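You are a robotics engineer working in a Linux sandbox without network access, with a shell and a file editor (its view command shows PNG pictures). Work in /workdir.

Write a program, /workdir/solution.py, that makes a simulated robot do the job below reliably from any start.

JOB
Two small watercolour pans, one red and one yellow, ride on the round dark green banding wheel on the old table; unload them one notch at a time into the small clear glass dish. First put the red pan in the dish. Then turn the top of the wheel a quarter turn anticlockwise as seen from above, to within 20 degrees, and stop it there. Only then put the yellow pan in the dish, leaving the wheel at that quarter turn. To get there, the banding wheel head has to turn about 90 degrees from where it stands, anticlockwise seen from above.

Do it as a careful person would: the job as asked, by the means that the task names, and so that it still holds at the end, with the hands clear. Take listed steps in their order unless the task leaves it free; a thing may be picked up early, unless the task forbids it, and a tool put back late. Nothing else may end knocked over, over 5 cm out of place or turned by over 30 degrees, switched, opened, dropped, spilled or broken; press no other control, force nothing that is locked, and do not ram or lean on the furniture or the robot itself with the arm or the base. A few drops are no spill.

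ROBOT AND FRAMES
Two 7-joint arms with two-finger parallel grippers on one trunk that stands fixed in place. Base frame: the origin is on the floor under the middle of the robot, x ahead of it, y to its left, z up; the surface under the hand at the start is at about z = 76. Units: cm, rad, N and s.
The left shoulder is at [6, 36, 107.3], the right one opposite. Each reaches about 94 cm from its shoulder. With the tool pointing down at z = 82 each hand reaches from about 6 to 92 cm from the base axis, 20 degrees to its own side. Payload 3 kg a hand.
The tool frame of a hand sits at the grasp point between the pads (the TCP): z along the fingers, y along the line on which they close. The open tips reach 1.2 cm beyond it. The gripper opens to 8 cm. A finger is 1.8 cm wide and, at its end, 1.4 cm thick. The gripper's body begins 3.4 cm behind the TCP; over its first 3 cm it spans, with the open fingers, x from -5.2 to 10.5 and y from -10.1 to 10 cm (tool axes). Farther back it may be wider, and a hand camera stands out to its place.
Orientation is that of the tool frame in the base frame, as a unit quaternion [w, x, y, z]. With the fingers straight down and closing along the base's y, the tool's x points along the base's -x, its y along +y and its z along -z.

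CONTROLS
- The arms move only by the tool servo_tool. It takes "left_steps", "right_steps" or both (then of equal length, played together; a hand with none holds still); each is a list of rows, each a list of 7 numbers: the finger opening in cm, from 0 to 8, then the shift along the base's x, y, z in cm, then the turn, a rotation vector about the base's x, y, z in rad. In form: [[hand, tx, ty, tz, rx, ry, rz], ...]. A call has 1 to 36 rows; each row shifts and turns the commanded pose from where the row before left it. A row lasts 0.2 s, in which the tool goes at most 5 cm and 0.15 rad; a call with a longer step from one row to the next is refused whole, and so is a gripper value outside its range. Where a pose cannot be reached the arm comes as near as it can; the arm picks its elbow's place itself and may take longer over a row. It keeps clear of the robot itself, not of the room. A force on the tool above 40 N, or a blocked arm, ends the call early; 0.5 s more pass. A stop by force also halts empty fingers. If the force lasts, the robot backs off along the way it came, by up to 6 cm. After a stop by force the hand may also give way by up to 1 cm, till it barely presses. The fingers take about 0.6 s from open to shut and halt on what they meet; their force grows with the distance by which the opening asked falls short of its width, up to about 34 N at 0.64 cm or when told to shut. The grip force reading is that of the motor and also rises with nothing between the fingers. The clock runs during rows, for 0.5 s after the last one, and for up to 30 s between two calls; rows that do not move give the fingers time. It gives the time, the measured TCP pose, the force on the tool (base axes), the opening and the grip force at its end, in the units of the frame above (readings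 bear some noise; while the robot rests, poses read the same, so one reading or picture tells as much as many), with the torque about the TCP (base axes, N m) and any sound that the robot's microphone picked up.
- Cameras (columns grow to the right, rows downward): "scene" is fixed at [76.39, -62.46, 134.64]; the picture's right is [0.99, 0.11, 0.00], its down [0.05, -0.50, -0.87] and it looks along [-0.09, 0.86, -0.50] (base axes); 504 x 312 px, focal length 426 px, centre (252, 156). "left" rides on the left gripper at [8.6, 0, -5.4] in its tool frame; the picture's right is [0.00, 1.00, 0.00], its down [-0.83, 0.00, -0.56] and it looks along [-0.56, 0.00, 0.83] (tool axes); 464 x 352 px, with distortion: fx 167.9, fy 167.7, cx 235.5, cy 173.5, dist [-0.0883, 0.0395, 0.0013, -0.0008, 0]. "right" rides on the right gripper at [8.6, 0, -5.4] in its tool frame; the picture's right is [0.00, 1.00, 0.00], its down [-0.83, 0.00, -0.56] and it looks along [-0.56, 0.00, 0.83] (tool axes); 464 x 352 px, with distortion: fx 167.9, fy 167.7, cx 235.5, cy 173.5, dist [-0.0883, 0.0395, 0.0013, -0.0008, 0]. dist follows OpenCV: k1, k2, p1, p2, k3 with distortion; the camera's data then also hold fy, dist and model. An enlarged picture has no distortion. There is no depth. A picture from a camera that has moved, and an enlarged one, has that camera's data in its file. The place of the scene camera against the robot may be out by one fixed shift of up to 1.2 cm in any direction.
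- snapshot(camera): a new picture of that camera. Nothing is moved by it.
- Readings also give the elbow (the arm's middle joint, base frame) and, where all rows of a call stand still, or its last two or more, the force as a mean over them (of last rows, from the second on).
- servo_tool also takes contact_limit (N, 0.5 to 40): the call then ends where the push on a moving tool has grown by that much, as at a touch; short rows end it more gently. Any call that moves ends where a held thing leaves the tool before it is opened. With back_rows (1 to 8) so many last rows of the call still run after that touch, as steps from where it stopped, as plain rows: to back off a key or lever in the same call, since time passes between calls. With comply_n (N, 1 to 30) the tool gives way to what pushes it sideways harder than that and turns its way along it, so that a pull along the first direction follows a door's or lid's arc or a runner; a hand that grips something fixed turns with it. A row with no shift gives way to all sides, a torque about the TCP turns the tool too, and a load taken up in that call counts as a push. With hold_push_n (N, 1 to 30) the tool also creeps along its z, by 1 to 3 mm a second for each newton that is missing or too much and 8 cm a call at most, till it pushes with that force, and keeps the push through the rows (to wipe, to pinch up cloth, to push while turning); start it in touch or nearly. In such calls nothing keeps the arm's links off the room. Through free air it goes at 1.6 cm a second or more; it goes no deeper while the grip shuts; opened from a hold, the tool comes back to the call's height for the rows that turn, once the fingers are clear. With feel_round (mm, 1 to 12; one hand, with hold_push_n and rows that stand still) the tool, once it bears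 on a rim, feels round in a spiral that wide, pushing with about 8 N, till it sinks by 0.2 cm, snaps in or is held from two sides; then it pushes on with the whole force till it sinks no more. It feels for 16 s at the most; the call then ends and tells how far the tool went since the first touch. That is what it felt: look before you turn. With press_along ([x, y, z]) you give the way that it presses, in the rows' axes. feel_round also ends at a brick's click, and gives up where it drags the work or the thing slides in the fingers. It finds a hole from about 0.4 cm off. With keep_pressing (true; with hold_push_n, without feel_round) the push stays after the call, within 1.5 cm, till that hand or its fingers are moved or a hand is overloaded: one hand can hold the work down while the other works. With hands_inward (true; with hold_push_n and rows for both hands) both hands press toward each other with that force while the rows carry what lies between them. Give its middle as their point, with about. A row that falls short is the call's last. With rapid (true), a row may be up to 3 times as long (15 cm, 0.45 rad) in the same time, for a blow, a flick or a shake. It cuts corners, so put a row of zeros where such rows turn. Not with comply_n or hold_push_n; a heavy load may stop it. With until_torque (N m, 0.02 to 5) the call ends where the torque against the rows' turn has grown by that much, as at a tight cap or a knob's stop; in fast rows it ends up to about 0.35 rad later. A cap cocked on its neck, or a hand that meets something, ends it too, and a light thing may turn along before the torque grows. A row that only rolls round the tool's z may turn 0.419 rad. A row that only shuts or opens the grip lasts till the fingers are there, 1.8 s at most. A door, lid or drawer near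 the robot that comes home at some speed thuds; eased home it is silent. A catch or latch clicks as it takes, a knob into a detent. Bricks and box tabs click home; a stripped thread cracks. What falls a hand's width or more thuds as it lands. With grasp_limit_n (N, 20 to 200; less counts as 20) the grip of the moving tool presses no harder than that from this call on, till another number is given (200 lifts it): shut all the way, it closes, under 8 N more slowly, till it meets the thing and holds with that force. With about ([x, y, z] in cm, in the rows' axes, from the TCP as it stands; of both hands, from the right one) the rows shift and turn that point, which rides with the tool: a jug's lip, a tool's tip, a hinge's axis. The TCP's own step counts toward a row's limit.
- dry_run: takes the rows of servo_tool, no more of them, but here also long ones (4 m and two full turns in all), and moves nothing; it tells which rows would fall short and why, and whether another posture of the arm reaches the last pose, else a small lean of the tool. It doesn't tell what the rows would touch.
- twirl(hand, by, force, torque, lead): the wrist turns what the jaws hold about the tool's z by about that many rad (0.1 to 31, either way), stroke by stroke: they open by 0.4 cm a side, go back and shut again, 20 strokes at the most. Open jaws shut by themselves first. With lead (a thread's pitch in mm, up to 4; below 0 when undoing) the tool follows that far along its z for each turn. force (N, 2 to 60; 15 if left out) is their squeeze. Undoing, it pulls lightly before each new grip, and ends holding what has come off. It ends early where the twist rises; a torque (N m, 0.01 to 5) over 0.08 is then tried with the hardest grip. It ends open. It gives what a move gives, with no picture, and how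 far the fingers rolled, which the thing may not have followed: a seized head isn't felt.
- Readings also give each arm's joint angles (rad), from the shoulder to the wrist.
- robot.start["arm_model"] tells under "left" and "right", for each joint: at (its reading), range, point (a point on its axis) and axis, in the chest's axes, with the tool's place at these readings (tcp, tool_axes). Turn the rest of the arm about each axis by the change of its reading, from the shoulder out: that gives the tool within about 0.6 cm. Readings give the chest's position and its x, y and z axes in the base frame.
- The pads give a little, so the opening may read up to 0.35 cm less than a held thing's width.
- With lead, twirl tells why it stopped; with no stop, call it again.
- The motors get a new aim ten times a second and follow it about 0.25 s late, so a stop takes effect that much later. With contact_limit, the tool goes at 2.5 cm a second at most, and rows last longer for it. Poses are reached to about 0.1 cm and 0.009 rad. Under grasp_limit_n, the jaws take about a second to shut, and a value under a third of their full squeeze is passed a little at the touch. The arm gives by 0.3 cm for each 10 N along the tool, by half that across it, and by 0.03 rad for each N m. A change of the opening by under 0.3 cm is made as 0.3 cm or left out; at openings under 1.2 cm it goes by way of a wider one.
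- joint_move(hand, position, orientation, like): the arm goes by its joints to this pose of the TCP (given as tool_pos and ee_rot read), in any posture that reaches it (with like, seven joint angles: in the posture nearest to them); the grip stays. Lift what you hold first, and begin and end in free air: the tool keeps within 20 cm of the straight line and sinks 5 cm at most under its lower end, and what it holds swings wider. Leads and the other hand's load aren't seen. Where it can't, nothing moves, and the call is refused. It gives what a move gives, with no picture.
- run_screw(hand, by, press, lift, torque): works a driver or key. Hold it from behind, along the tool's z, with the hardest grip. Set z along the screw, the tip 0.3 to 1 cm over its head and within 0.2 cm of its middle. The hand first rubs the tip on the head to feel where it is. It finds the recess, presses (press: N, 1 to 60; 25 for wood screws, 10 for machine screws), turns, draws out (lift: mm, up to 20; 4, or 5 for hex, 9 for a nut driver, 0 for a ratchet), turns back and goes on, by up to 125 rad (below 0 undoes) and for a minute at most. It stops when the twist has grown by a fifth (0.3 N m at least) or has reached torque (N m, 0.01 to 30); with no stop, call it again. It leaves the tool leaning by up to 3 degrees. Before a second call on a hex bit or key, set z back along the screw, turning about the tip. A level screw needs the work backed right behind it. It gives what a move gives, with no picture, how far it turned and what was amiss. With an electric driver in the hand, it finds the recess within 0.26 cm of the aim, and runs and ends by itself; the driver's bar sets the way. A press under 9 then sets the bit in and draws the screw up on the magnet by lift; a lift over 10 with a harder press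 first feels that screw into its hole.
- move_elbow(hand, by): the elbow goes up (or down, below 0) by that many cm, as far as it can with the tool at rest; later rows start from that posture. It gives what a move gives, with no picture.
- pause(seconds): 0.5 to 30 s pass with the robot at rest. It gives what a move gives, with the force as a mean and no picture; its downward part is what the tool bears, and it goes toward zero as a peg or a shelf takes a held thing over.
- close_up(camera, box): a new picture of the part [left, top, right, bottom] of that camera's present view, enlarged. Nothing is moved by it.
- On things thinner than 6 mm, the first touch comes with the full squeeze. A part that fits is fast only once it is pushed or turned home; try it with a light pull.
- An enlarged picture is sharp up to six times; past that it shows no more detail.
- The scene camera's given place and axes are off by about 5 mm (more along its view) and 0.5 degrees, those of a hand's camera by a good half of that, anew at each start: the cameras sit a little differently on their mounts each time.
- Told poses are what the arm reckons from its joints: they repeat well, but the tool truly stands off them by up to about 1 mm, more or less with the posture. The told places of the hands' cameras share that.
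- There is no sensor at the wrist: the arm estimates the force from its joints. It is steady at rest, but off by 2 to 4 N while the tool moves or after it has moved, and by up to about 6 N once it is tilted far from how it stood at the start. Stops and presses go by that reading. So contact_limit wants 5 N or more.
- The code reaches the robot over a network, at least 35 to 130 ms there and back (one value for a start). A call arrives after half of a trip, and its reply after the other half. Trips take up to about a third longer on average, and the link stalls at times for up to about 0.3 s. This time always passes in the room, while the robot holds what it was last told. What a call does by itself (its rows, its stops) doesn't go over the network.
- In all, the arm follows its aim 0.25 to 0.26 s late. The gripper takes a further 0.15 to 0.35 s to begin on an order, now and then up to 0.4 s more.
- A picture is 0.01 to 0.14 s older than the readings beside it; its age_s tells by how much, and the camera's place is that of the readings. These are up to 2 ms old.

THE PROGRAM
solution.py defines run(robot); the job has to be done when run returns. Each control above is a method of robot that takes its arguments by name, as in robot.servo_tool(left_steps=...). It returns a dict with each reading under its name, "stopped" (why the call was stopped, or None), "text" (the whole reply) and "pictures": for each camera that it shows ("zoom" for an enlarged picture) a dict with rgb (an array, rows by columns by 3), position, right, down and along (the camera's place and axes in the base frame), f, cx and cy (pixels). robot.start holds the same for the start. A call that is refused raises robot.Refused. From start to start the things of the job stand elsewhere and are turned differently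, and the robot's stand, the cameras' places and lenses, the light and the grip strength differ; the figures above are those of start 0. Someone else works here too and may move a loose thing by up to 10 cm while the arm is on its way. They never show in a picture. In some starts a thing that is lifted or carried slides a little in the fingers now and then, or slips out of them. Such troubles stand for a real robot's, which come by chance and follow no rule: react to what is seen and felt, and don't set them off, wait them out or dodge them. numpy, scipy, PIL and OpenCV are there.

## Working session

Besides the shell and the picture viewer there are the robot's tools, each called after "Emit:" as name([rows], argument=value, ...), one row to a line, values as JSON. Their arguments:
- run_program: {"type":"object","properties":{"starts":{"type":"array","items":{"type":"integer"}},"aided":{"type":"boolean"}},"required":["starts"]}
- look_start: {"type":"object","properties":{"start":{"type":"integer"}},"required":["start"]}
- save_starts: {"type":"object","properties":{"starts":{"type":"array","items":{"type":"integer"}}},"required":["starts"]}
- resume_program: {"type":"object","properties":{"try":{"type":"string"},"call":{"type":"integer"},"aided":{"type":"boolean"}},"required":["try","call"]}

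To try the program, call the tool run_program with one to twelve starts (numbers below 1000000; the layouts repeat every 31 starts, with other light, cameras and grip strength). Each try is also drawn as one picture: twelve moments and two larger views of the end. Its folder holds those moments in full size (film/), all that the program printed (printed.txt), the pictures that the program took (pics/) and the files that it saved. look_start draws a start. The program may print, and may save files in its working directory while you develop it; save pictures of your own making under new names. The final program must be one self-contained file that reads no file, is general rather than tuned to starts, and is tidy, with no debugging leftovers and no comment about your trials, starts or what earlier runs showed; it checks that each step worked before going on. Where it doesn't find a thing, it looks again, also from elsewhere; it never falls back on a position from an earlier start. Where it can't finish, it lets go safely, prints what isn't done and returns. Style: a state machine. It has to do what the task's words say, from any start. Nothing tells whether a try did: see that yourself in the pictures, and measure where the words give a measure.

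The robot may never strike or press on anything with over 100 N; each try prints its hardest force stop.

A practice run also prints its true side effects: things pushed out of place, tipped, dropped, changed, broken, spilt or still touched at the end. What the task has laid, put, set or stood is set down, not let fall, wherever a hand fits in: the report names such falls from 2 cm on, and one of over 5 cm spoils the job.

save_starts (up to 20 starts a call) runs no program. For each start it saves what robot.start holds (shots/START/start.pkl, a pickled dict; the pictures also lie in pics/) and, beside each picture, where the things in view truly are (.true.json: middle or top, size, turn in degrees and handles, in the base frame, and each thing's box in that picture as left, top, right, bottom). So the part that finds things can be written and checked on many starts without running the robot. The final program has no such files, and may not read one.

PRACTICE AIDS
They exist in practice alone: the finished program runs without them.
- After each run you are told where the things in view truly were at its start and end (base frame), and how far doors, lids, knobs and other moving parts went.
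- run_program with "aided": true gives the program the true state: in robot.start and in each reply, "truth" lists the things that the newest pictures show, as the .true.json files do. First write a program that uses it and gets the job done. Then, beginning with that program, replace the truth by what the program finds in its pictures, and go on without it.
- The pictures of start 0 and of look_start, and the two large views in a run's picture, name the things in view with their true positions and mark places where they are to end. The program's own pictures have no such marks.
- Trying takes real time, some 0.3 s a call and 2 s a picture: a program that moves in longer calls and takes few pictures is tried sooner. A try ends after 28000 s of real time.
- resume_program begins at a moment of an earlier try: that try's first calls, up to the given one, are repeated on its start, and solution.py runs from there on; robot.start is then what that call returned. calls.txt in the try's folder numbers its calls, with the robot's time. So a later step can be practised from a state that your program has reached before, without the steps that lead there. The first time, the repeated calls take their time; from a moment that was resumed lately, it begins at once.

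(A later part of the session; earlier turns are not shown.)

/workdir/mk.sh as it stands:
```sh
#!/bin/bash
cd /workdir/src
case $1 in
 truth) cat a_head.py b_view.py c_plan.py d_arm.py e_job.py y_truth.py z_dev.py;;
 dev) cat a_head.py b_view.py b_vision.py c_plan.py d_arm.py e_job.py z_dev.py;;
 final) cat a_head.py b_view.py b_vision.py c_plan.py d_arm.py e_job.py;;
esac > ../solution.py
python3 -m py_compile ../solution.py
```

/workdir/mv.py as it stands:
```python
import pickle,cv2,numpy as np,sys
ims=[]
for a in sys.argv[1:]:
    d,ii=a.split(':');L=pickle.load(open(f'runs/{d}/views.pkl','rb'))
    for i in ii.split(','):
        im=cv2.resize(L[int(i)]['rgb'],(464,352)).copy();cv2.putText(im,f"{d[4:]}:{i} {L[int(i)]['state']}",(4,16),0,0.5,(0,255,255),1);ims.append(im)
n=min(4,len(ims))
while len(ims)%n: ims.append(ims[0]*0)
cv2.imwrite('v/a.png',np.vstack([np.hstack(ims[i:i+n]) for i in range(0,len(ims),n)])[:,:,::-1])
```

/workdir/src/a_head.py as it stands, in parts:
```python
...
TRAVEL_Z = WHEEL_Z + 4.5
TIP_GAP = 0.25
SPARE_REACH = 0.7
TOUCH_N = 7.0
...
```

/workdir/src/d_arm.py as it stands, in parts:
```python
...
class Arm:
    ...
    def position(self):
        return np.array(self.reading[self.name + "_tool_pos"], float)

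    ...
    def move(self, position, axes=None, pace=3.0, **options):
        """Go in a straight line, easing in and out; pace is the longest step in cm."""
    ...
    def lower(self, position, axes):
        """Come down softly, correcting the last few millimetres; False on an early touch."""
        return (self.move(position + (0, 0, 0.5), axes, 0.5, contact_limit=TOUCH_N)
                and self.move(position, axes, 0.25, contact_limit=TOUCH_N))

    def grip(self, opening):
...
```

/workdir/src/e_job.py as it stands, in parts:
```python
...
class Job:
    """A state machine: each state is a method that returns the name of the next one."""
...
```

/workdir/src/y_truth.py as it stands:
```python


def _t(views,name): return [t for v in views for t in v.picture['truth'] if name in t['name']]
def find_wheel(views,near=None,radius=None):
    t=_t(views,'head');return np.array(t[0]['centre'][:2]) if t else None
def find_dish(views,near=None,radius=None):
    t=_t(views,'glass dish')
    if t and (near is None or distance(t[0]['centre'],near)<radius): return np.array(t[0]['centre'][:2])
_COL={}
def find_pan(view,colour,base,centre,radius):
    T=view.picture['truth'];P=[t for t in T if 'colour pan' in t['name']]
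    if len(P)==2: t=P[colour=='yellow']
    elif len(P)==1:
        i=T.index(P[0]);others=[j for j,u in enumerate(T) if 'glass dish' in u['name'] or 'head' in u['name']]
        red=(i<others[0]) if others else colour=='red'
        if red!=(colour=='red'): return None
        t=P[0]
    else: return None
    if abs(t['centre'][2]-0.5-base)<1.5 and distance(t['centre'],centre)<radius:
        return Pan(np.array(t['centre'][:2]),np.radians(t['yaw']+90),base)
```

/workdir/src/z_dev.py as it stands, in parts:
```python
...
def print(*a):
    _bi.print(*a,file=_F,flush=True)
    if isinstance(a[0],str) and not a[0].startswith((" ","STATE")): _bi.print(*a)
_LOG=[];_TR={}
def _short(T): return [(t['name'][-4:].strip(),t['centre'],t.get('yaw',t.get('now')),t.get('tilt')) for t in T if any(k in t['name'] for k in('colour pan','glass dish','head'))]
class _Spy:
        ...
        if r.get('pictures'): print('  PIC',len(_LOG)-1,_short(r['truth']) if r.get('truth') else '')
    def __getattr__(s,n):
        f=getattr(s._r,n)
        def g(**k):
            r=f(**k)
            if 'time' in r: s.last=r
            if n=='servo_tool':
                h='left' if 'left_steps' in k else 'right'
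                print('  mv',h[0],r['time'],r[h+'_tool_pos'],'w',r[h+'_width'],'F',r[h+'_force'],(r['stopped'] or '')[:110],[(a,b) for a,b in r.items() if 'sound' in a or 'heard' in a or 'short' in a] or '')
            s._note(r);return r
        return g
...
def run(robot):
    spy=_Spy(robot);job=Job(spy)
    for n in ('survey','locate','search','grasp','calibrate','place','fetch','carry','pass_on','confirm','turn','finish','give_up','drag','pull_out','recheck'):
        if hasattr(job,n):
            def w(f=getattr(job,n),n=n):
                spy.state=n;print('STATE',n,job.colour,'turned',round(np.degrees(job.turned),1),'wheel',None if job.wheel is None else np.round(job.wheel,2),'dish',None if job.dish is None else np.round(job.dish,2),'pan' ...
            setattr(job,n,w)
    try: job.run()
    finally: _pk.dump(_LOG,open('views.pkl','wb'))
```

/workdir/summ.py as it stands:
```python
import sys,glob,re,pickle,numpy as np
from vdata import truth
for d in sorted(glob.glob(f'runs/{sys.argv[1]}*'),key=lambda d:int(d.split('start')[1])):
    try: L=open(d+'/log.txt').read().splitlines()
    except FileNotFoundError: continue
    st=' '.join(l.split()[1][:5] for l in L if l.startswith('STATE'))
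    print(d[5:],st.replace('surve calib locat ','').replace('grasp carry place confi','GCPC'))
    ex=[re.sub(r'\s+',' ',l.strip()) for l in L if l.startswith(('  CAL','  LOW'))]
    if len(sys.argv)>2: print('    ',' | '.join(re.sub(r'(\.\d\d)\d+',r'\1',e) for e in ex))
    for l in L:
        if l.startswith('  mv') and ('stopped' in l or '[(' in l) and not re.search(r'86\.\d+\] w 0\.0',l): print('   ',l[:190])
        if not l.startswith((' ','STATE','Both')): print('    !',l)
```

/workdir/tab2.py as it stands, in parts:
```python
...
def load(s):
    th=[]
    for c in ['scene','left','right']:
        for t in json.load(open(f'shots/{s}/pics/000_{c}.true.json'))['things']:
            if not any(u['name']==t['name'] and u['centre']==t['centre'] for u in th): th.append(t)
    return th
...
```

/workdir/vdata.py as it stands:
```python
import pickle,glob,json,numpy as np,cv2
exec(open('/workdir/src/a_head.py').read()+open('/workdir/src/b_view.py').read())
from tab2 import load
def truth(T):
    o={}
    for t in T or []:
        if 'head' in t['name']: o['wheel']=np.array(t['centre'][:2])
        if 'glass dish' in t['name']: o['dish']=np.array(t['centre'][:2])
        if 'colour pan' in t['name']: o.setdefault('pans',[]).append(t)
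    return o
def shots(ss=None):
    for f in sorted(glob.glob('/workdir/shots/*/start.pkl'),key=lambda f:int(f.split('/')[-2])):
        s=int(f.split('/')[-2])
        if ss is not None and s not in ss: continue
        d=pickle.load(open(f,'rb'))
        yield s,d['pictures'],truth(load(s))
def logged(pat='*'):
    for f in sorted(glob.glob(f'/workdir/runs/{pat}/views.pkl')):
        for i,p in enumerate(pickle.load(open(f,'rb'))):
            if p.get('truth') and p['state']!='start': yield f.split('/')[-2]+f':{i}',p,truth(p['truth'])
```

Emit:
run_program(starts=[12,13,14,15,16,17,18,19], aided=true)

```text
start 12: the program ran to its end; ended at 135 s after 71 calls; force stops 0; side effects: none; picture: runs/011_start12/film.png
truly, at the start (base frame, cm): watercolour pan middle [77.3, 10.1, 85.5], turned -108.0 degrees; small glass dish middle [67.6, -7.4, 78.1], turned 174.0 degrees; banding wheel head middle [82.0, 13.0, 84.3], turned to 0.0 degrees (shut 0.0, open 360.0); watercolour pan middle [83.0, 10.6, 85.5], turned -78.0 degrees; dried flower bunch middle [94.1, -25.1, 99.9], turned 180.0 degrees; grey urn middle [93.1, -25.0, 89.7], turned -180.0 degrees; far table drawer middle [74.5, -7.5, 67.7], slid to 0.0 (shut 0.0, open 31.2); tall beaded vase middle [86.3, 39.0, 97.5], turned -180.0 degrees; terracotta vase middle [79.8, 53.0, 95.3], turned -180.0 degrees; banding wheel middle [82.0, 13.0, 79.1], turned 180.0 degrees
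truly, at the end (base frame, cm): watercolour pan middle [68.7, -8.7, 77.1], turned -135.0 degrees; small glass dish middle [67.6, -7.4, 78.1], turned 174.0 degrees; banding wheel head middle [82.0, 13.0, 84.3], turned to 89.3 degrees (shut 0.0, open 360.0); watercolour pan middle [66.5, -6.6, 77.1], turned -45.0 degrees; terracotta vase middle [79.8, 53.0, 95.3], turned -180.0 degrees
truly, parts that move: banding wheel head turns from 0 (shut) to 360 (open) degrees: 0 at the start, -0.6 to 89.6 on the way, 89.3 at the end; far table drawer slides from 0 (shut) to 312 (open) mm: 0 at the start, 0 to 0 on the way, 0 at the end; near table drawer slides from 0 (shut) to 312 (open) mm: 0 at the start, 0 to 0 on the way, 0 at the end
Both pans are in the dish; the wheel is turned by 89 degrees.

start 13: the program ran to its end; ended at 131 s after 68 calls; force stops 0; side effects: none; picture: runs/011_start13/film.png
truly, at the start (base frame, cm): watercolour pan middle [80.3, 15.1, 85.5], turned -140.0 degrees; small glass dish middle [66.9, -4.9, 78.1], turned -28.0 degrees; banding wheel head middle [82.0, 13.0, 84.3], turned to 0.0 degrees (shut 0.0, open 360.0); watercolour pan middle [85.9, 17.0, 85.5], turned -27.0 degrees; tall beaded vase middle [86.3, 39.0, 97.5], turned 180.0 degrees; terracotta vase middle [79.8, 53.0, 95.3], turned 180.0 degrees; dried flower bunch middle [94.1, -25.1, 99.9], turned 180.0 degrees; slim vase middle [74.4, 61.5, 88.2], turned 180.0 degrees; banding wheel middle [82.0, 13.0, 79.1], turned 180.0 degrees
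truly, at the end (base frame, cm): watercolour pan middle [68.2, -5.9, 77.1], turned -124.0 degrees; small glass dish middle [66.8, -4.9, 78.1], turned -27.0 degrees; banding wheel head middle [82.0, 13.0, 84.3], turned to 87.9 degrees (shut 0.0, open 360.0); watercolour pan middle [65.4, -3.9, 77.1], turned 56.0 degrees; terracotta vase middle [79.8, 53.0, 95.3], turned 180.0 degrees
truly, parts that move: banding wheel head turns from 0 (shut) to 360 (open) degrees: 0 at the start, -0.7 to 88.4 on the way, 87.9 at the end
Both pans are in the dish; the wheel is turned by 88 degrees.

start 14: the program ran to its end; ended at 143 s after 74 calls; force stops 0; side effects: none; picture: runs/011_start14/film.png
truly, at the start (base frame, cm): watercolour pan middle [81.1, 16.0, 85.5], turned 19.0 degrees; small glass dish middle [70.1, -3.7, 78.1], turned -86.0 degrees; banding wheel head middle [87.0, 13.0, 84.3], turned to 0.0 degrees (shut 0.0, open 360.0); watercolour pan middle [88.0, 20.0, 85.5], turned -175.0 degrees; tall beaded vase middle [91.3, 39.0, 97.5], turned -180.0 degrees
truly, at the end (base frame, cm): watercolour pan middle [71.2, -4.0, 77.1], turned -13.0 degrees; small glass dish middle [70.0, -3.7, 78.1], turned -85.0 degrees; banding wheel head middle [87.0, 13.0, 84.3], turned to 88.0 degrees (shut 0.0, open 360.0); watercolour pan middle [68.4, -3.5, 77.1], turned -102.0 degrees; paper strip middle [36.0, -69.8, 80.0], its own corners [[48.9, -65.3, 80.1], [22.9, -65.8, 80.1], [23.1, -74.3, 80.1], [49.1, -73.8, 80.0]], 100% lying open
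truly, parts that move: banding wheel head turns from 0 (shut) to 360 (open) degrees: 0 at the start, -1.1 to 88.8 on the way, 88 at the end; far table drawer slides from 0 (shut) to 312 (open) mm: 0 at the start, 0 to 0 on the way, 0 at the end; near table drawer slides from 0 (shut) to 312 (open) mm: 0 at the start, 0 to 0 on the way, 0 at the end
Both pans are in the dish; the wheel is turned by 88 degrees.

start 15: the program ran to its end; ended at 157 s after 73 calls; force stops 0; side effects: none; picture: runs/011_start15/film.png
truly, at the start (base frame, cm): watercolour pan middle [77.1, 10.0, 85.5], turned -64.0 degrees; small glass dish middle [65.3, -6.5, 78.1], turned 165.0 degrees; banding wheel head middle [82.0, 13.0, 84.3], turned to 0.0 degrees (shut 0.0, open 360.0); watercolour pan middle [82.1, 16.3, 85.5], turned -75.0 degrees; dried flower bunch middle [94.1, -25.1, 99.9], turned 180.0 degrees; tall beaded vase middle [86.3, 39.0, 97.5], turned 180.0 degrees; grey urn middle [93.1, -25.0, 89.7], turned 180.0 degrees; terracotta vase middle [79.8, 53.0, 95.3], turned 180.0 degrees
truly, at the end (base frame, cm): watercolour pan middle [66.6, -7.4, 77.1], turned -136.0 degrees; small glass dish middle [65.3, -6.4, 78.1], turned 164.0 degrees; banding wheel head middle [82.0, 13.0, 84.3], turned to 88.3 degrees (shut 0.0, open 360.0); watercolour pan middle [63.7, -5.3, 77.1], turned -34.0 degrees; terracotta vase middle [79.8, 53.0, 95.3], turned 180.0 degrees
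truly, parts that move: banding wheel head turns from 0 (shut) to 360 (open) degrees: 0 at the start, -0.5 to 89.6 on the way, 88.3 at the end
Both pans are in the dish; the wheel is turned by 88 degrees.

start 16: the program ran to its end; ended at 126 s after 67 calls; force stops 0; side effects: none; picture: runs/011_start16/film.png
truly, at the start (base frame, cm): watercolour pan middle [82.6, 6.1, 85.5], turned 81.0 degrees; small glass dish middle [66.8, -15.0, 78.1], turned -42.0 degrees; banding wheel head middle [87.0, 8.0, 84.3], turned to 0.0 degrees (shut 0.0, open 360.0); watercolour pan middle [90.9, 8.4, 85.5], turned 123.0 degrees; dried flower bunch middle [99.1, -30.1, 99.9], turned 180.0 degrees
truly, at the end (base frame, cm): watercolour pan middle [68.1, -16.0, 77.1], turned 51.0 degrees; small glass dish middle [66.8, -15.0, 78.1], turned -42.0 degrees; banding wheel head middle [87.0, 8.0, 84.3], turned to 90.2 degrees (shut 0.0, open 360.0); watercolour pan middle [65.4, -14.0, 77.1], turned -135.0 degrees
truly, parts that move: banding wheel head turns from 0 (shut) to 360 (open) degrees: 0 at the start, -0.5 to 90.9 on the way, 90.2 at the end; far table drawer slides from 0 (shut) to 312 (open) mm: 0 at the start, 0 to 0 on the way, 0 at the end; near table drawer slides from 0 (shut) to 312 (open) mm: 0 at the start, 0 to 0 on the way, 0 at the end
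Both pans are in the dish; the wheel is turned by 90 degrees.

start 17: the program ran to its end; ended at 126 s after 67 calls; force stops 0; side effects: none; picture: runs/011_start17/film.png
truly, at the start (base frame, cm): watercolour pan middle [84.4, 13.8, 85.5], turned 152.0 degrees; small glass dish middle [70.8, -9.8, 78.1], turned -113.0 degrees; banding wheel head middle [87.0, 13.0, 84.3], turned to 0.0 degrees (shut 0.0, open 360.0); watercolour pan middle [92.1, 12.2, 85.5], turned 63.0 degrees; dried flower bunch middle [99.1, -25.1, 99.9], turned 180.0 degrees
truly, at the end (base frame, cm): watercolour pan middle [71.5, -10.6, 77.1], turned 136.0 degrees; small glass dish middle [70.8, -9.8, 78.1], turned -113.0 degrees; banding wheel head middle [87.0, 13.0, 84.3], turned to 88.0 degrees (shut 0.0, open 360.0); watercolour pan middle [69.8, -9.0, 77.1], turned 136.0 degrees; paper strip middle [36.0, -69.8, 80.0], its own corners [[48.9, -65.3, 80.1], [22.9, -65.8, 80.1], [23.0, -74.3, 80.1], [49.0, -73.8, 80.0]], 100% lying open
truly, parts that move: banding wheel head turns from 0 (shut) to 360 (open) degrees: 0 at the start, -0.7 to 88.6 on the way, 88 at the end; far table drawer slides from 0 (shut) to 312 (open) mm: 0 at the start, 0 to 0 on the way, 0 at the end; near table drawer slides from 0 (shut) to 312 (open) mm: 0 at the start, 0 to 0 on the way, 0 at the end
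Both pans are in the dish; the wheel is turned by 88 degrees.

start 18: the program ran to its end; ended at 135 s after 68 calls; force stops 0; side effects: none; picture: runs/011_start18/film.png
truly, at the start (base frame, cm): watercolour pan middle [78.0, 8.6, 85.5], turned -63.0 degrees; small glass dish middle [62.4, -5.2, 78.1], turned 93.0 degrees; banding wheel head middle [82.0, 13.0, 84.3], turned to 0.0 degrees (shut 0.0, open 360.0); watercolour pan middle [85.7, 11.6, 85.5], turned 17.0 degrees; tall beaded vase middle [86.3, 39.0, 97.5], turned -180.0 degrees; terracotta vase middle [79.8, 53.0, 95.3], turned -180.0 degrees; slim vase middle [74.4, 61.5, 88.2], turned -180.0 degrees; dried flower bunch middle [94.1, -25.1, 99.9], turned 180.0 degrees; banding wheel middle [82.0, 13.0, 79.1], turned 180.0 degrees
truly, at the end (base frame, cm): watercolour pan middle [63.5, -6.4, 77.1], turned -149.0 degrees; small glass dish middle [62.6, -5.1, 78.1], turned 93.0 degrees; banding wheel head middle [82.0, 13.0, 84.3], turned to 90.5 degrees (shut 0.0, open 360.0); watercolour pan middle [61.7, -3.7, 77.1], turned 33.0 degrees; terracotta vase middle [79.8, 53.0, 95.3], turned -180.0 degrees
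truly, parts that move: banding wheel head turns from 0 (shut) to 360 (open) degrees: 0 at the start, -0.8 to 91.8 on the way, 90.5 at the end; near table drawer slides from 0 (shut) to 312 (open) mm: 0 at the start, 0 to 0 on the way, 0 at the end
Both pans are in the dish; the wheel is turned by 90 degrees.

start 19: the program ran to its end; ended at 128 s after 67 calls; force stops 0; side effects: none; picture: runs/011_start19/film.png
truly, at the start (base frame, cm): watercolour pan middle [79.6, 8.5, 85.5], turned -132.0 degrees; small glass dish middle [67.3, -9.5, 78.1], turned 70.0 degrees; banding wheel head middle [82.0, 13.0, 84.3], turned to 0.0 degrees (shut 0.0, open 360.0); watercolour pan middle [88.6, 11.8, 85.5], turned -86.0 degrees; dried flower bunch middle [94.1, -25.1, 99.9], turned 180.0 degrees; tall beaded vase middle [86.3, 39.0, 97.5], turned 180.0 degrees; terracotta vase middle [79.8, 53.0, 95.3], turned 180.0 degrees; grey urn middle [93.1, -25.0, 89.7], turned 180.0 degrees
truly, at the end (base frame, cm): watercolour pan middle [68.2, -11.0, 77.1], turned -146.0 degrees; small glass dish middle [67.2, -9.5, 78.1], turned 70.0 degrees; banding wheel head middle [82.0, 13.0, 84.3], turned to 89.4 degrees (shut 0.0, open 360.0); watercolour pan middle [66.6, -8.5, 77.1], turned -56.0 degrees; terracotta vase middle [79.8, 53.0, 95.3], turned 180.0 degrees
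truly, parts that move: banding wheel head turns from 0 (shut) to 360 (open) degrees: 0 at the start, -0.4 to 89.9 on the way, 89.4 at the end
Both pans are in the dish; the wheel is turned by 89 degrees.
```

```bash
cd /workdir && cat >> summ.py <<'E'
    # disturbances: things that jumped between two pictures
    V=[p for p in pickle.load(open(d+'/views.pkl','rb')) if p.get('truth')]
    prev=None
    for i,p in enumerate(V):
        T=truth(p['truth']);ang=[t['now'] for t in p['truth'] if 'head' in t['name']]
        if prev is not None:
            if 'dish' in T and 'dish' in prev[0] and np.linalg.norm(T['dish']-prev[0]['dish'])>0.6: print('    dish moved',i,p['state'],prev[0]['dish'],T['dish'])
            A=[t for t in prev[0].get('pans',[]) if t['centre'][2]==85.5];B=[t for t in T.get('pans',[]) if t['centre'][2]==85.5]
            if len(A)==len(B) and ang and prev[1] and abs(ang[0]-prev[1][0])<5:
                for a,b in zip(A,B):
                    if np.linalg.norm(np.subtract(a['centre'],b['centre']))>1 and all(np.linalg.norm(np.subtract(u['centre'],b['centre']))>1 for u in A): print('    pan moved',i,p['state'],a['centre'],a['yaw'],b['centre'],b['yaw'])
        prev=T,ang
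E
python3 summ.py 011
```

```text
011_start12 grasp locat GCPC turn turn GCPC finis
    pan moved 10 grasp [77.3, 10.1, 85.5] -108.0 [80.6, 17.2, 85.5] -118.0
011_start13 GCPC turn turn GCPC finis
011_start14 grasp carry place carry place confi turn turn GCPC finis
011_start15 grasp locat GCPC turn turn GCPC finis
    pan moved 10 grasp [77.1, 10.0, 85.5] -64.0 [83.1, 11.0, 85.5] -61.0
011_start16 GCPC turn turn GCPC finis
011_start17 GCPC turn turn GCPC finis
011_start18 GCPC turn turn GCPC finis
011_start19 GCPC turn turn GCPC finis
```

```bash
cd /workdir && cat > inhand.py <<'E'
from vdata import *
import sys
last=None
for pat in sys.argv[1:]:
  for n,p,T in logged(pat):
    if p['state'] not in('carry','place'): continue
    h=min(('left','right'),key=lambda h:np.linalg.norm(np.array(p['tool'][h+'_tool_pos'])-p['position']))
    w,x,y,z=p['tool'][h+'_ee_rot'];R=Rotation.from_quat([x,y,z,w]).as_matrix();tcp=np.array(p['tool'][h+'_tool_pos'])
    for t in T.get('pans',[]):
        d=R.T@(t['centre']-tcp)
        if np.linalg.norm(d)<3:
            if n.split(':')[0]!=last: last=n.split(':')[0];print('\n'+last,end=' ')
            print(f"({d[0]:.1f},{d[2]:.1f})",end=' ')
E
python3 inhand.py '010*' '011*'; echo; grep LOW runs/011_start14/log.txt; python3 mv.py 011_start14:11,12,13,14
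```

```text
010_start10 (0.2,1.2) (0.2,1.2) (0.5,1.4) (0.6,1.4) 
010_start11 (0.1,1.1) (0.2,1.0) (0.2,1.1) (0.2,1.0) 
010_start2 (0.4,1.6) (0.4,1.6) (0.5,1.0) (0.4,1.1) 
010_start5 (0.0,1.0) (0.0,1.0) (0.2,1.1) (0.1,1.2) 
010_start6 (0.6,1.1) (0.5,1.1) (0.7,1.2) (0.7,1.2) 
010_start9 (0.2,1.0) (0.1,1.0) (0.0,1.6) (-0.1,1.5) 
011_start12 (0.0,1.0) (-0.0,1.1) (0.1,1.5) (0.2,1.7) 
011_start13 (-0.2,1.0) (-0.2,1.0) (-0.2,0.9) (-0.2,1.0) 
011_start14 (-0.1,0.9) (-0.0,0.9) (-0.1,0.9) (-0.1,1.2) (-0.1,0.9) (-0.1,1.0) 
011_start15 (0.0,1.1) (0.0,1.1) (0.6,1.0) (0.6,1.1) 
011_start16 (0.1,1.0) (0.2,1.1) (0.4,1.0) (0.3,1.1) 
011_start17 (0.1,1.0) (0.1,1.1) (0.2,1.1) (0.1,1.1) 
011_start18 (0.1,0.9) (0.1,0.9) (0.0,1.0) (0.1,1.0) 
011_start19 (0.1,1.2) (0.1,1.2) (0.0,0.9) (-0.0,1.1) 
  LOW None 0.30116957
  LOW [69.89405893 -3.65074633  0.99612403] 0.49862024
  LOW [70.17405893 -3.78074633  1.00387597] 0.501018
```

View /workdir/v/a.png

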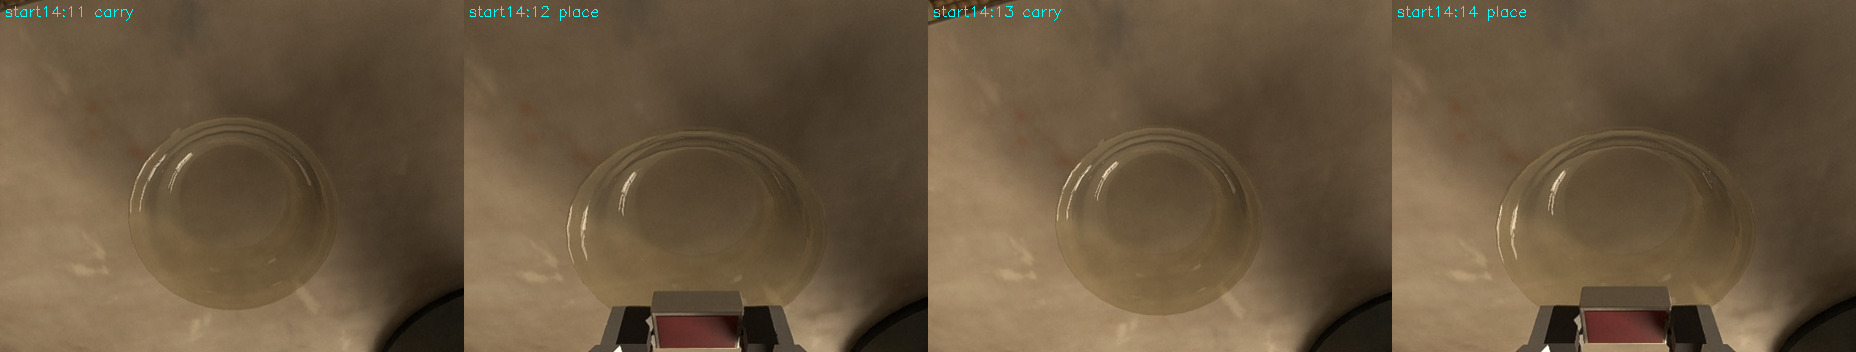

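```bash
cd /workdir && grep -n -A16 "STATE grasp yellow" runs/011_start12/log.txt | cut -c1-200; python3 mv.py 011_start12:14,21 010_start9:21 010_start2:12
```

```text
66:STATE grasp yellow turned 89.0 wheel [81.95 12.85] dish [67.56 -7.55] pan (array([84.38, 13.85]), 102, 85.0, np.float32(0.83))
67-  mv l 99.4 [84.35, 13.85, 90.07] w 4.98 F [0.0, 1.8, 0.3]  
68-  PIC 19 [('pan', [68.7, -8.7, 77.1], -135.0, 0), ('dish', [67.6, -7.4, 78.1], 174.0, 0), ('head', [82.0, 13.0, 84.3], 89.3, None), ('pan', [84.4, 14.0, 85.5], 12.0, 0)]
69-  mv l 102.1 [84.38, 13.85, 87.1] w 4.98 F [-0.4, 0.1, 1.5]  
70-  mv l 103.8 [84.37, 13.86, 86.57] w 4.98 F [0.4, 1.2, 0.6]  
71-  mv l 105.5 [84.37, 13.87, 86.59] w 3.12 F [0.1, 1.0, 0.7]  
72-  mv l 107.2 [84.37, 13.86, 88.11] w 3.12 F [1.0, -0.1, 0.8]  
73-  mv l 108.0 [84.35, 13.88, 89.4] w 3.12 F [-0.2, 1.0, 0.3]  
74-STATE carry yellow turned 89.0 wheel [81.95 12.85] dish [67.56 -7.55] pan (array([84.38, 13.85]), 102, 85.0, np.float32(0.83))
75-  mv l 114.0 [66.69, -6.72, 89.6] w 3.09 F [0.7, -0.5, -0.2]  
76-  PIC 20 [('pan', [68.7, -8.7, 77.1], -135.0, 0), ('dish', [67.6, -7.4, 78.1], 174.0, 0), ('head', [82.0, 13.0, 84.3], 89.3, None), ('pan', [66.7, -6.7, 88.1], -45.0, 4)]
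77-STATE place yellow turned 89.0 wheel [81.95 12.85] dish [67.53 -7.52] pan (array([84.38, 13.85]), 102, 85.0, np.float32(0.83))
78-  mv l 117.0 [66.58, -6.54, 89.51] w 3.09 F [0.2, 0.9, 0.1]  
79-  mv l 119.5 [66.59, -6.56, 83.23] w 3.08 F [-0.4, -0.1, -0.3]  
80-  PIC 21 [('pan', [68.7, -8.7, 77.1], -135.0, 0), ('dish', [67.6, -7.4, 78.1], 174.0, 0), ('head', [82.0, 13.0, 84.3], 89.3, None), ('pan', [66.6, -6.5, 81.5], -45.0, 4)]
81-  LOW [67.60416756 -7.61060567  1.01065891] 0.55453694
82-  mv l 122.6 [66.61, -6.54, 79.15] w 3.08 F [-1.5, 0.6, 0.9]  
```

View /workdir/v/a.png

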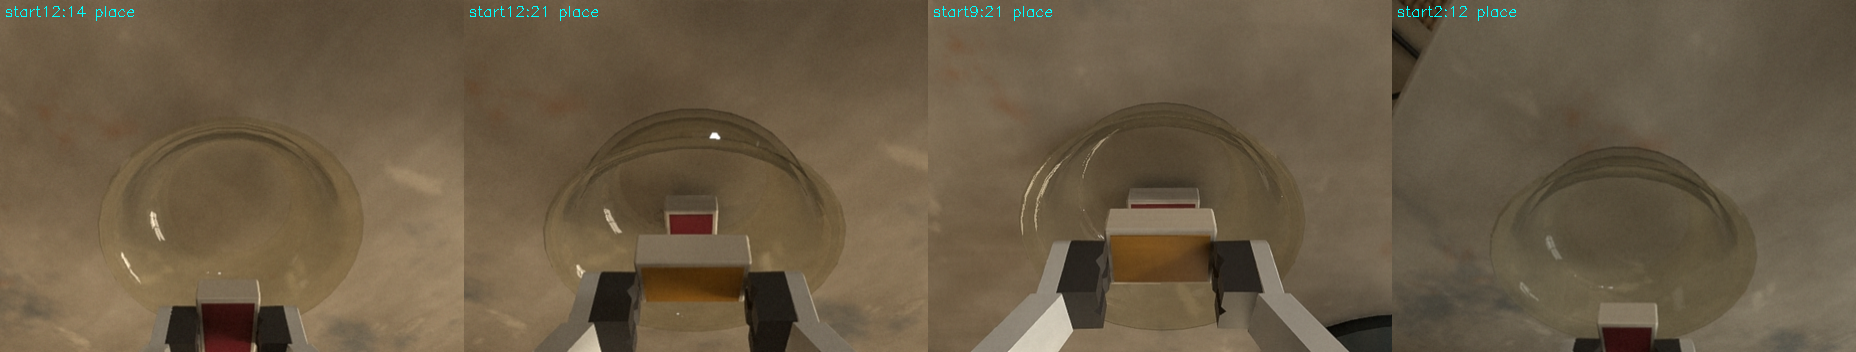

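```bash
cd /workdir && python3 - <<'E'
s=open('src/a_head.py').read()
s=s.replace("TIP_GAP = 0.25","TIP_GAP = 0.08")
open('src/a_head.py','w').write(s)
s=open('src/d_arm.py').read()
s=s.replace('''        return (self.move(position + (0, 0, 0.5), axes, 0.5, contact_limit=TOUCH_N)
                and self.move(position, axes, 0.25, contact_limit=TOUCH_N))
''','''        free = self.move(position + (0, 0, 0.5), axes, 0.5, contact_limit=TOUCH_N)
        for _ in range(3):
            if free and self.position[2] > position[2] + 0.05:
                free = self.move(position, axes, 0.25, contact_limit=TOUCH_N)
        return free
''')
open('src/d_arm.py','w').write(s)
s=open('src/z_dev.py').read()
s=s.replace('''            r=f(**k)
''','''            r=s._fault(f,k) if n=='servo_tool' else f(**k)
''')
s=s.replace('''    def __getattr__(s,n):''','''    def _fault(s,f,k):
        if not hasattr(s,'todo'): pass
        h='left' if 'left_steps' in k else 'right';rows=k[h+'_steps']
        if _DROP and s.state=='carry' and s.job.colour not in s.dropped and len(rows)>6:
            s.dropped.add(s.job.colour);n=max(1,int(len(rows)*s.rng.uniform(*_DROP)))
            w=s.last[h+'_width']+1.0
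            f(**{h+'_steps':rows[:n]+[[w]+r[1:] for r in rows[n:n+3]]+[[w,0,0,0,0,0,0]]*2})
            r=f(**{h+'_steps':[[0,0,0,0,0,0,0]]});r['stopped']='injected drop';return r
        return f(**k)
    def __getattr__(s,n):''').replace("        if not hasattr(s,'todo'): pass\n","")
s=s.replace("spy=_Spy(robot);job=Job(spy)","spy=_Spy(robot);job=Job(spy);spy.job=job;spy.dropped=set();spy.rng=np.random.default_rng(int(abs(robot.start['left_tool_pos'][0])*100)+_SEED)")
s=s.replace("_LOG=[];","_DROP=(0.0,0.8);_SEED=0\n_LOG=[];")
open('src/z_dev.py','w').write(s)
E
./mk.sh dev
```

```text
(no output)
```

Emit:
run_program(starts=[20,21,22,23,24,25], aided=true)

```text
start 20: the program ran to its end; ended at 207 s after 102 calls; force stops 0; side effects: none; picture: runs/012_start20/film.png
truly, at the start (base frame, cm): watercolour pan middle [82.2, 8.0, 85.5], turned -90.0 degrees; small glass dish middle [71.0, -14.3, 78.1], turned 51.0 degrees; banding wheel head middle [87.0, 8.0, 84.3], turned to 0.0 degrees (shut 0.0, open 360.0); watercolour pan middle [92.5, 9.9, 85.5], turned 20.0 degrees; terracotta vase middle [84.8, 48.0, 95.3], turned -180.0 degrees; tall beaded vase middle [91.3, 34.0, 97.5], turned -180.0 degrees; slim vase middle [79.4, 56.5, 88.2], turned -180.0 degrees
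truly, at the end (base frame, cm): watercolour pan middle [72.2, -13.8, 77.1], turned 98.0 degrees; small glass dish middle [70.7, -14.0, 78.1], turned 48.0 degrees; banding wheel head middle [87.0, 8.0, 84.3], turned to 88.8 degrees (shut 0.0, open 360.0); watercolour pan middle [68.8, -14.4, 77.6], turned 109.0 degrees
truly, parts that move: banding wheel head turns from 0 (shut) to 360 (open) degrees: 0 at the start, -0.3 to 89.8 on the way, 88.8 at the end; far table drawer slides from 0 (shut) to 312 (open) mm: 0 at the start, 0 to 0 on the way, 0 at the end; near table drawer slides from 0 (shut) to 312 (open) mm: 0 at the start, 0 to 0 on the way, 0 at the end
The red pan slipped out of the fingers.
The yellow pan slipped out of the fingers.
Stopped because the yellow pan was not found. Not done: put the yellow pan in the dish.

start 21: the program ran to its end; ended at 146 s after 74 calls; force stops 0; side effects: colour pan was dropped, not set down; watercolour pan was let fall 10 cm into its place; picture: runs/012_start21/film.png
truly, at the start (base frame, cm): watercolour pan middle [77.2, 13.0, 85.5], turned -90.0 degrees; small glass dish middle [69.9, -9.2, 78.1], turned 80.0 degrees; banding wheel head middle [82.0, 13.0, 84.3], turned to 0.0 degrees (shut 0.0, open 360.0); watercolour pan middle [88.8, 14.6, 85.5], turned -175.0 degrees; tall beaded vase middle [86.3, 39.0, 97.5], turned 180.0 degrees; terracotta vase middle [79.8, 53.0, 95.3], turned 180.0 degrees; slim vase middle [74.4, 61.5, 88.2], turned 180.0 degrees; banding wheel middle [82.0, 13.0, 79.1], turned 180.0 degrees; near table drawer middle [74.5, 41.5, 67.7], slid to 0.0 (shut 0.0, open 31.2); dried flower bunch middle [94.1, -25.1, 99.9], turned 180.0 degrees
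truly, at the end (base frame, cm): watercolour pan middle [70.4, -9.2, 77.1], turned 103.0 degrees; small glass dish middle [69.9, -9.2, 78.1], turned 80.0 degrees; banding wheel head middle [82.0, 13.0, 84.3], turned to 88.3 degrees (shut 0.0, open 360.0); watercolour pan middle [74.3, 2.4, 76.5], turned -109.0 degrees; terracotta vase middle [79.8, 53.0, 95.3], turned 180.0 degrees
truly, parts that move: banding wheel head turns from 0 (shut) to 360 (open) degrees: 0 at the start, -0.4 to 89 on the way, 88.3 at the end; near table drawer slides from 0 (shut) to 312 (open) mm: 0 at the start, 0 to 0 on the way, 0 at the end; far table drawer slides from 0 (shut) to 312 (open) mm: 0 at the start, 0 to 0 on the way, 0 at the end
The red pan slipped out of the fingers.
The yellow pan slipped out of the fingers.
Stopped because the yellow pan is out of reach. Not done: put the yellow pan in the dish.

start 22: the program ran to its end; ended at 184 s after 96 calls; force stops 0; side effects: none; picture: runs/012_start22/film.png
truly, at the start (base frame, cm): watercolour pan middle [76.5, 13.4, 85.5], turned -172.0 degrees; small glass dish middle [67.9, -10.1, 78.1], turned -19.0 degrees; banding wheel head middle [82.0, 18.0, 84.3], turned to 0.0 degrees (shut 0.0, open 360.0); watercolour pan middle [86.3, 15.2, 85.5], turned 55.0 degrees; dried flower bunch middle [94.1, -20.1, 99.9], turned 180.0 degrees; grey urn middle [93.1, -20.0, 89.7], turned 180.0 degrees; wide saucer middle [94.5, -20.0, 77.4], turned 180.0 degrees; far table drawer middle [74.5, -2.5, 67.7], slid to 0.0 (shut 0.0, open 31.2); tall beaded vase middle [86.3, 44.0, 97.5], turned 180.0 degrees
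truly, at the end (base frame, cm): watercolour pan middle [69.1, -9.2, 77.1], turned 123.0 degrees; small glass dish middle [67.9, -10.1, 78.1], turned -19.0 degrees; banding wheel head middle [82.0, 18.0, 84.3], turned to 88.6 degrees (shut 0.0, open 360.0); watercolour pan middle [68.0, -10.0, 78.1], turned 143.0 degrees; paper strip middle [31.0, -64.8, 80.0], its own corners [[43.9, -60.3, 80.1], [17.9, -60.8, 80.1], [18.0, -69.3, 80.1], [44.0, -68.8, 80.0]], 100% lying open
truly, parts that move: banding wheel head turns from 0 (shut) to 360 (open) degrees: 0 at the start, -0.7 to 89.7 on the way, 88.6 at the end; far table drawer slides from 0 (shut) to 312 (open) mm: 0 at the start, 0 to 0 on the way, 0 at the end; near table drawer slides from 0 (shut) to 312 (open) mm: 0 at the start, 0 to 0 on the way, 0 at the end
The red pan slipped out of the fingers.
The yellow pan slipped out of the fingers.
Both pans are in the dish; the wheel is turned by 89 degrees.

start 23: the program ran to its end; ended at 202 s after 100 calls; force stops 0; side effects: none; picture: runs/012_start23/film.png
truly, at the start (base frame, cm): watercolour pan middle [77.4, 14.3, 85.5], turned 45.0 degrees; small glass dish middle [71.0, -8.8, 78.1], turned -126.0 degrees; banding wheel head middle [82.0, 18.0, 84.3], turned to 0.0 degrees (shut 0.0, open 360.0); watercolour pan middle [83.7, 19.8, 85.5], turned -165.0 degrees; dried flower bunch middle [94.1, -20.1, 99.9], turned 180.0 degrees; grey urn middle [93.1, -20.0, 89.7], turned -180.0 degrees; tall beaded vase middle [86.3, 44.0, 97.5], turned -180.0 degrees; terracotta vase middle [79.8, 58.0, 95.3], turned -180.0 degrees; wide saucer middle [94.6, -20.0, 77.4], turned -180.0 degrees; slim vase middle [74.4,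 66.5, 88.2], turned -180.0 degrees; banding wheel middle [82.0, 18.0, 79.1], turned 180.0 degrees
truly, at the end (base frame, cm): watercolour pan middle [71.5, -7.8, 77.1], turned 55.0 degrees; small glass dish middle [71.0, -8.8, 78.1], turned -127.0 degrees; banding wheel head middle [82.0, 18.0, 84.3], turned to 88.4 degrees (shut 0.0, open 360.0); watercolour pan middle [70.2, -10.2, 77.1], turned -35.0 degrees; paper strip middle [31.0, -64.8, 80.0], its own corners [[43.9, -60.3, 80.1], [17.9, -60.8, 80.1], [18.1, -69.3, 80.1], [44.1, -68.8, 80.0]], 100% lying open
truly, parts that move: banding wheel head turns from 0 (shut) to 360 (open) degrees: 0 at the start, -0.8 to 89.4 on the way, 88.4 at the end
The red pan slipped out of the fingers.
The yellow pan slipped out of the fingers.
Both pans are in the dish; the wheel is turned by 88 degrees.

start 24: the program ran to its end; ended at 185 s after 100 calls; force stops 0; side effects: none; picture: runs/012_start24/film.png
truly, at the start (base frame, cm): watercolour pan middle [83.2, 10.4, 85.5], turned -14.0 degrees; small glass dish middle [72.2, -11.0, 78.1], turned 104.0 degrees; banding wheel head middle [87.0, 13.0, 84.3], turned to 0.0 degrees (shut 0.0, open 360.0); watercolour pan middle [89.3, 15.5, 85.5], turned -114.0 degrees; dried flower bunch middle [99.1, -25.1, 99.9], turned 180.0 degrees; tall beaded vase middle [91.3, 39.0, 97.5], turned 180.0 degrees; terracotta vase middle [84.8, 53.0, 95.3], turned 180.0 degrees; grey urn middle [98.1, -25.0, 89.7], turned 180.0 degrees; banding wheel middle [87.0, 13.0, 79.1], turned 180.0 degrees; slim vase middle [79.4, 61.5, 88.2], turned 180.0 degrees
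truly, at the end (base frame, cm): watercolour pan middle [72.8, -12.0, 77.1], turned -56.0 degrees; small glass dish middle [72.2, -11.1, 78.1], turned 103.0 degrees; banding wheel head middle [87.0, 13.0, 84.3], turned to 88.6 degrees (shut 0.0, open 360.0); watercolour pan middle [71.3, -9.7, 77.1], turned -146.0 degrees; paper strip middle [36.0, -69.8, 80.0], its own corners [[48.9, -65.3, 80.1], [22.9, -65.8, 80.1], [23.0, -74.3, 80.1], [49.0, -73.8, 80.0]], 100% lying open
truly, parts that move: banding wheel head turns from 0 (shut) to 360 (open) degrees: 0 at the start, -1.7 to 89.2 on the way, 88.6 at the end; far table drawer slides from 0 (shut) to 312 (open) mm: 0 at the start, 0 to 0 on the way, 0 at the end
The red pan slipped out of the fingers.
The yellow pan slipped out of the fingers.
Both pans are in the dish; the wheel is turned by 89 degrees.

start 25: the program ran to its end; ended at 148 s after 75 calls; force stops 0; side effects: colour pan was dropped, not set down; watercolour pan was let fall 11 cm into its place; picture: runs/012_start25/film.png
truly, at the start (base frame, cm): watercolour pan middle [79.5, 15.8, 85.5], turned -104.0 degrees; small glass dish middle [66.9, -8.5, 78.1], turned -170.0 degrees; banding wheel head middle [82.0, 13.0, 84.3], turned to 0.0 degrees (shut 0.0, open 360.0); watercolour pan middle [88.5, 12.3, 85.5], turned 126.0 degrees; tall beaded vase middle [86.3, 39.0, 97.5], turned -180.0 degrees; terracotta vase middle [79.8, 53.0, 95.3], turned -180.0 degrees; slim vase middle [74.4, 61.5, 88.2], turned -180.0 degrees; dried flower bunch middle [94.1, -25.1, 99.9], turned 180.0 degrees; banding wheel middle [82.0, 13.0, 79.1], turned 180.0 degrees
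truly, at the end (base frame, cm): watercolour pan middle [67.5, -7.7, 77.1], turned -135.0 degrees; small glass dish middle [66.9, -8.4, 78.1], turned -170.0 degrees; banding wheel head middle [82.0, 13.0, 84.3], turned to 90.0 degrees (shut 0.0, open 360.0); watercolour pan middle [78.2, 4.0, 77.1], turned 126.0 degrees; terracotta vase middle [79.8, 53.0, 95.3], turned -180.0 degrees
truly, parts that move: banding wheel head turns from 0 (shut) to 360 (open) degrees: 0 at the start, -0.7 to 90.8 on the way, 90 at the end
The red pan slipped out of the fingers.
The yellow pan slipped out of the fingers.
Stopped because the yellow pan is out of reach. Not done: put the yellow pan in the dish.
```

```bash
cd /workdir && python3 summ.py 012 | grep -v -e '!' | cut -c1-210; python3 - <<'E'
from vdata import *
seen=None
for n,p,T in logged('012*'):
    if p['state']=='locate':
        P=[(t['centre'],t['yaw'],t['tilt']) for t in T.get('pans',[]) if t['centre'][2]<84 and (np.linalg.norm(t['centre'][:2]-T['dish'])>3 or t['tilt']>10)]
        if P and P!=seen: print(n,P,T.get('wheel'),T['dish'])
        seen=P
E
```

```text
012_start20 grasp carry locat GCPC turn turn grasp carry locat GCPC locat give_
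012_start21 grasp carry locat GCPC turn turn grasp carry locat grasp fetch give_
012_start22 grasp carry locat GCPC turn turn grasp carry locat GCPC finis
    pan moved 20 locate [84.9, 22.2, 85.5] 144.0 [82.0, 16.8, 85.5] 143.0
012_start23 grasp locat grasp carry locat GCPC turn turn grasp carry locat GCPC finis
      mv r 189.4 [70.16, -10.23, 79.15] w 2.07 F [0.3, 1.4, -0.3] stopped in row 6 (right hand): the force on the tool changed by as much as was asked; the commanded pose now l 
    pan moved 10 grasp [77.4, 14.3, 85.5] 45.0 [78.2, 20.5, 85.5] 39.0
    pan moved 22 locate [80.2, 19.7, 85.5] -77.0 [77.5, 11.2, 85.5] -92.0
012_start24 grasp locat grasp carry locat grasp locat GCPC turn turn grasp carry locat GCPC finis
      mv l 171.2 [71.28, -9.87, 79.11] w 2.14 F [0.5, 0.5, 1.0] stopped in row 2 (left hand): the force on the tool changed by as much as was asked; the commanded pose now li 
    pan moved 10 grasp [83.2, 10.4, 85.5] -14.0 [90.9, 9.7, 85.5] 18.0
    pan moved 13 locate [90.9, 9.7, 85.5] 18.0 [86.9, 5.2, 85.5] 9.0
012_start25 grasp carry locat GCPC turn turn grasp carry locat grasp fetch give_
012_start20:11 [([68.1, 5.3, 76.5], 107.0, 0)] [87.  8.] [ 71.  -14.3]
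012_start20:21 [([74.2, -7.4, 76.5], 104.0, 180)] [87.  8.] [ 71.  -14.3]
012_start20:26 [([68.8, -14.4, 77.6], 109.0, 161)] [87.  8.] [ 70.7 -14. ]
012_start21:11 [([70.1, 4.5, 76.5], 107.0, 180)] [82. 13.] [69.9 -9.2]
012_start21:20 [([70.4, -9.2, 77.1], 103.0, 180), ([74.3, 2.4, 76.5], -109.0, 0)] [82. 13.] [69.9 -9.2]
012_start22:11 [([72.7, 1.2, 76.5], 166.0, 0)] [82. 18.] [ 67.9 -10.1]
012_start23:13 [([74.0, -1.0, 76.5], 51.0, 0)] [82. 18.] [71.  -8.8]
012_start24:24 [([78.3, 3.2, 76.5], -39.0, 0)] [87. 13.] [ 72.2 -11.1]
012_start25:11 [([72.8, 1.0, 76.5], -132.0, 0)] [82. 13.] [66.9 -8.5]
012_start25:20 [([78.2, 4.0, 77.1], 126.0, 90)] [82. 13.] [66.9 -8.4]
```

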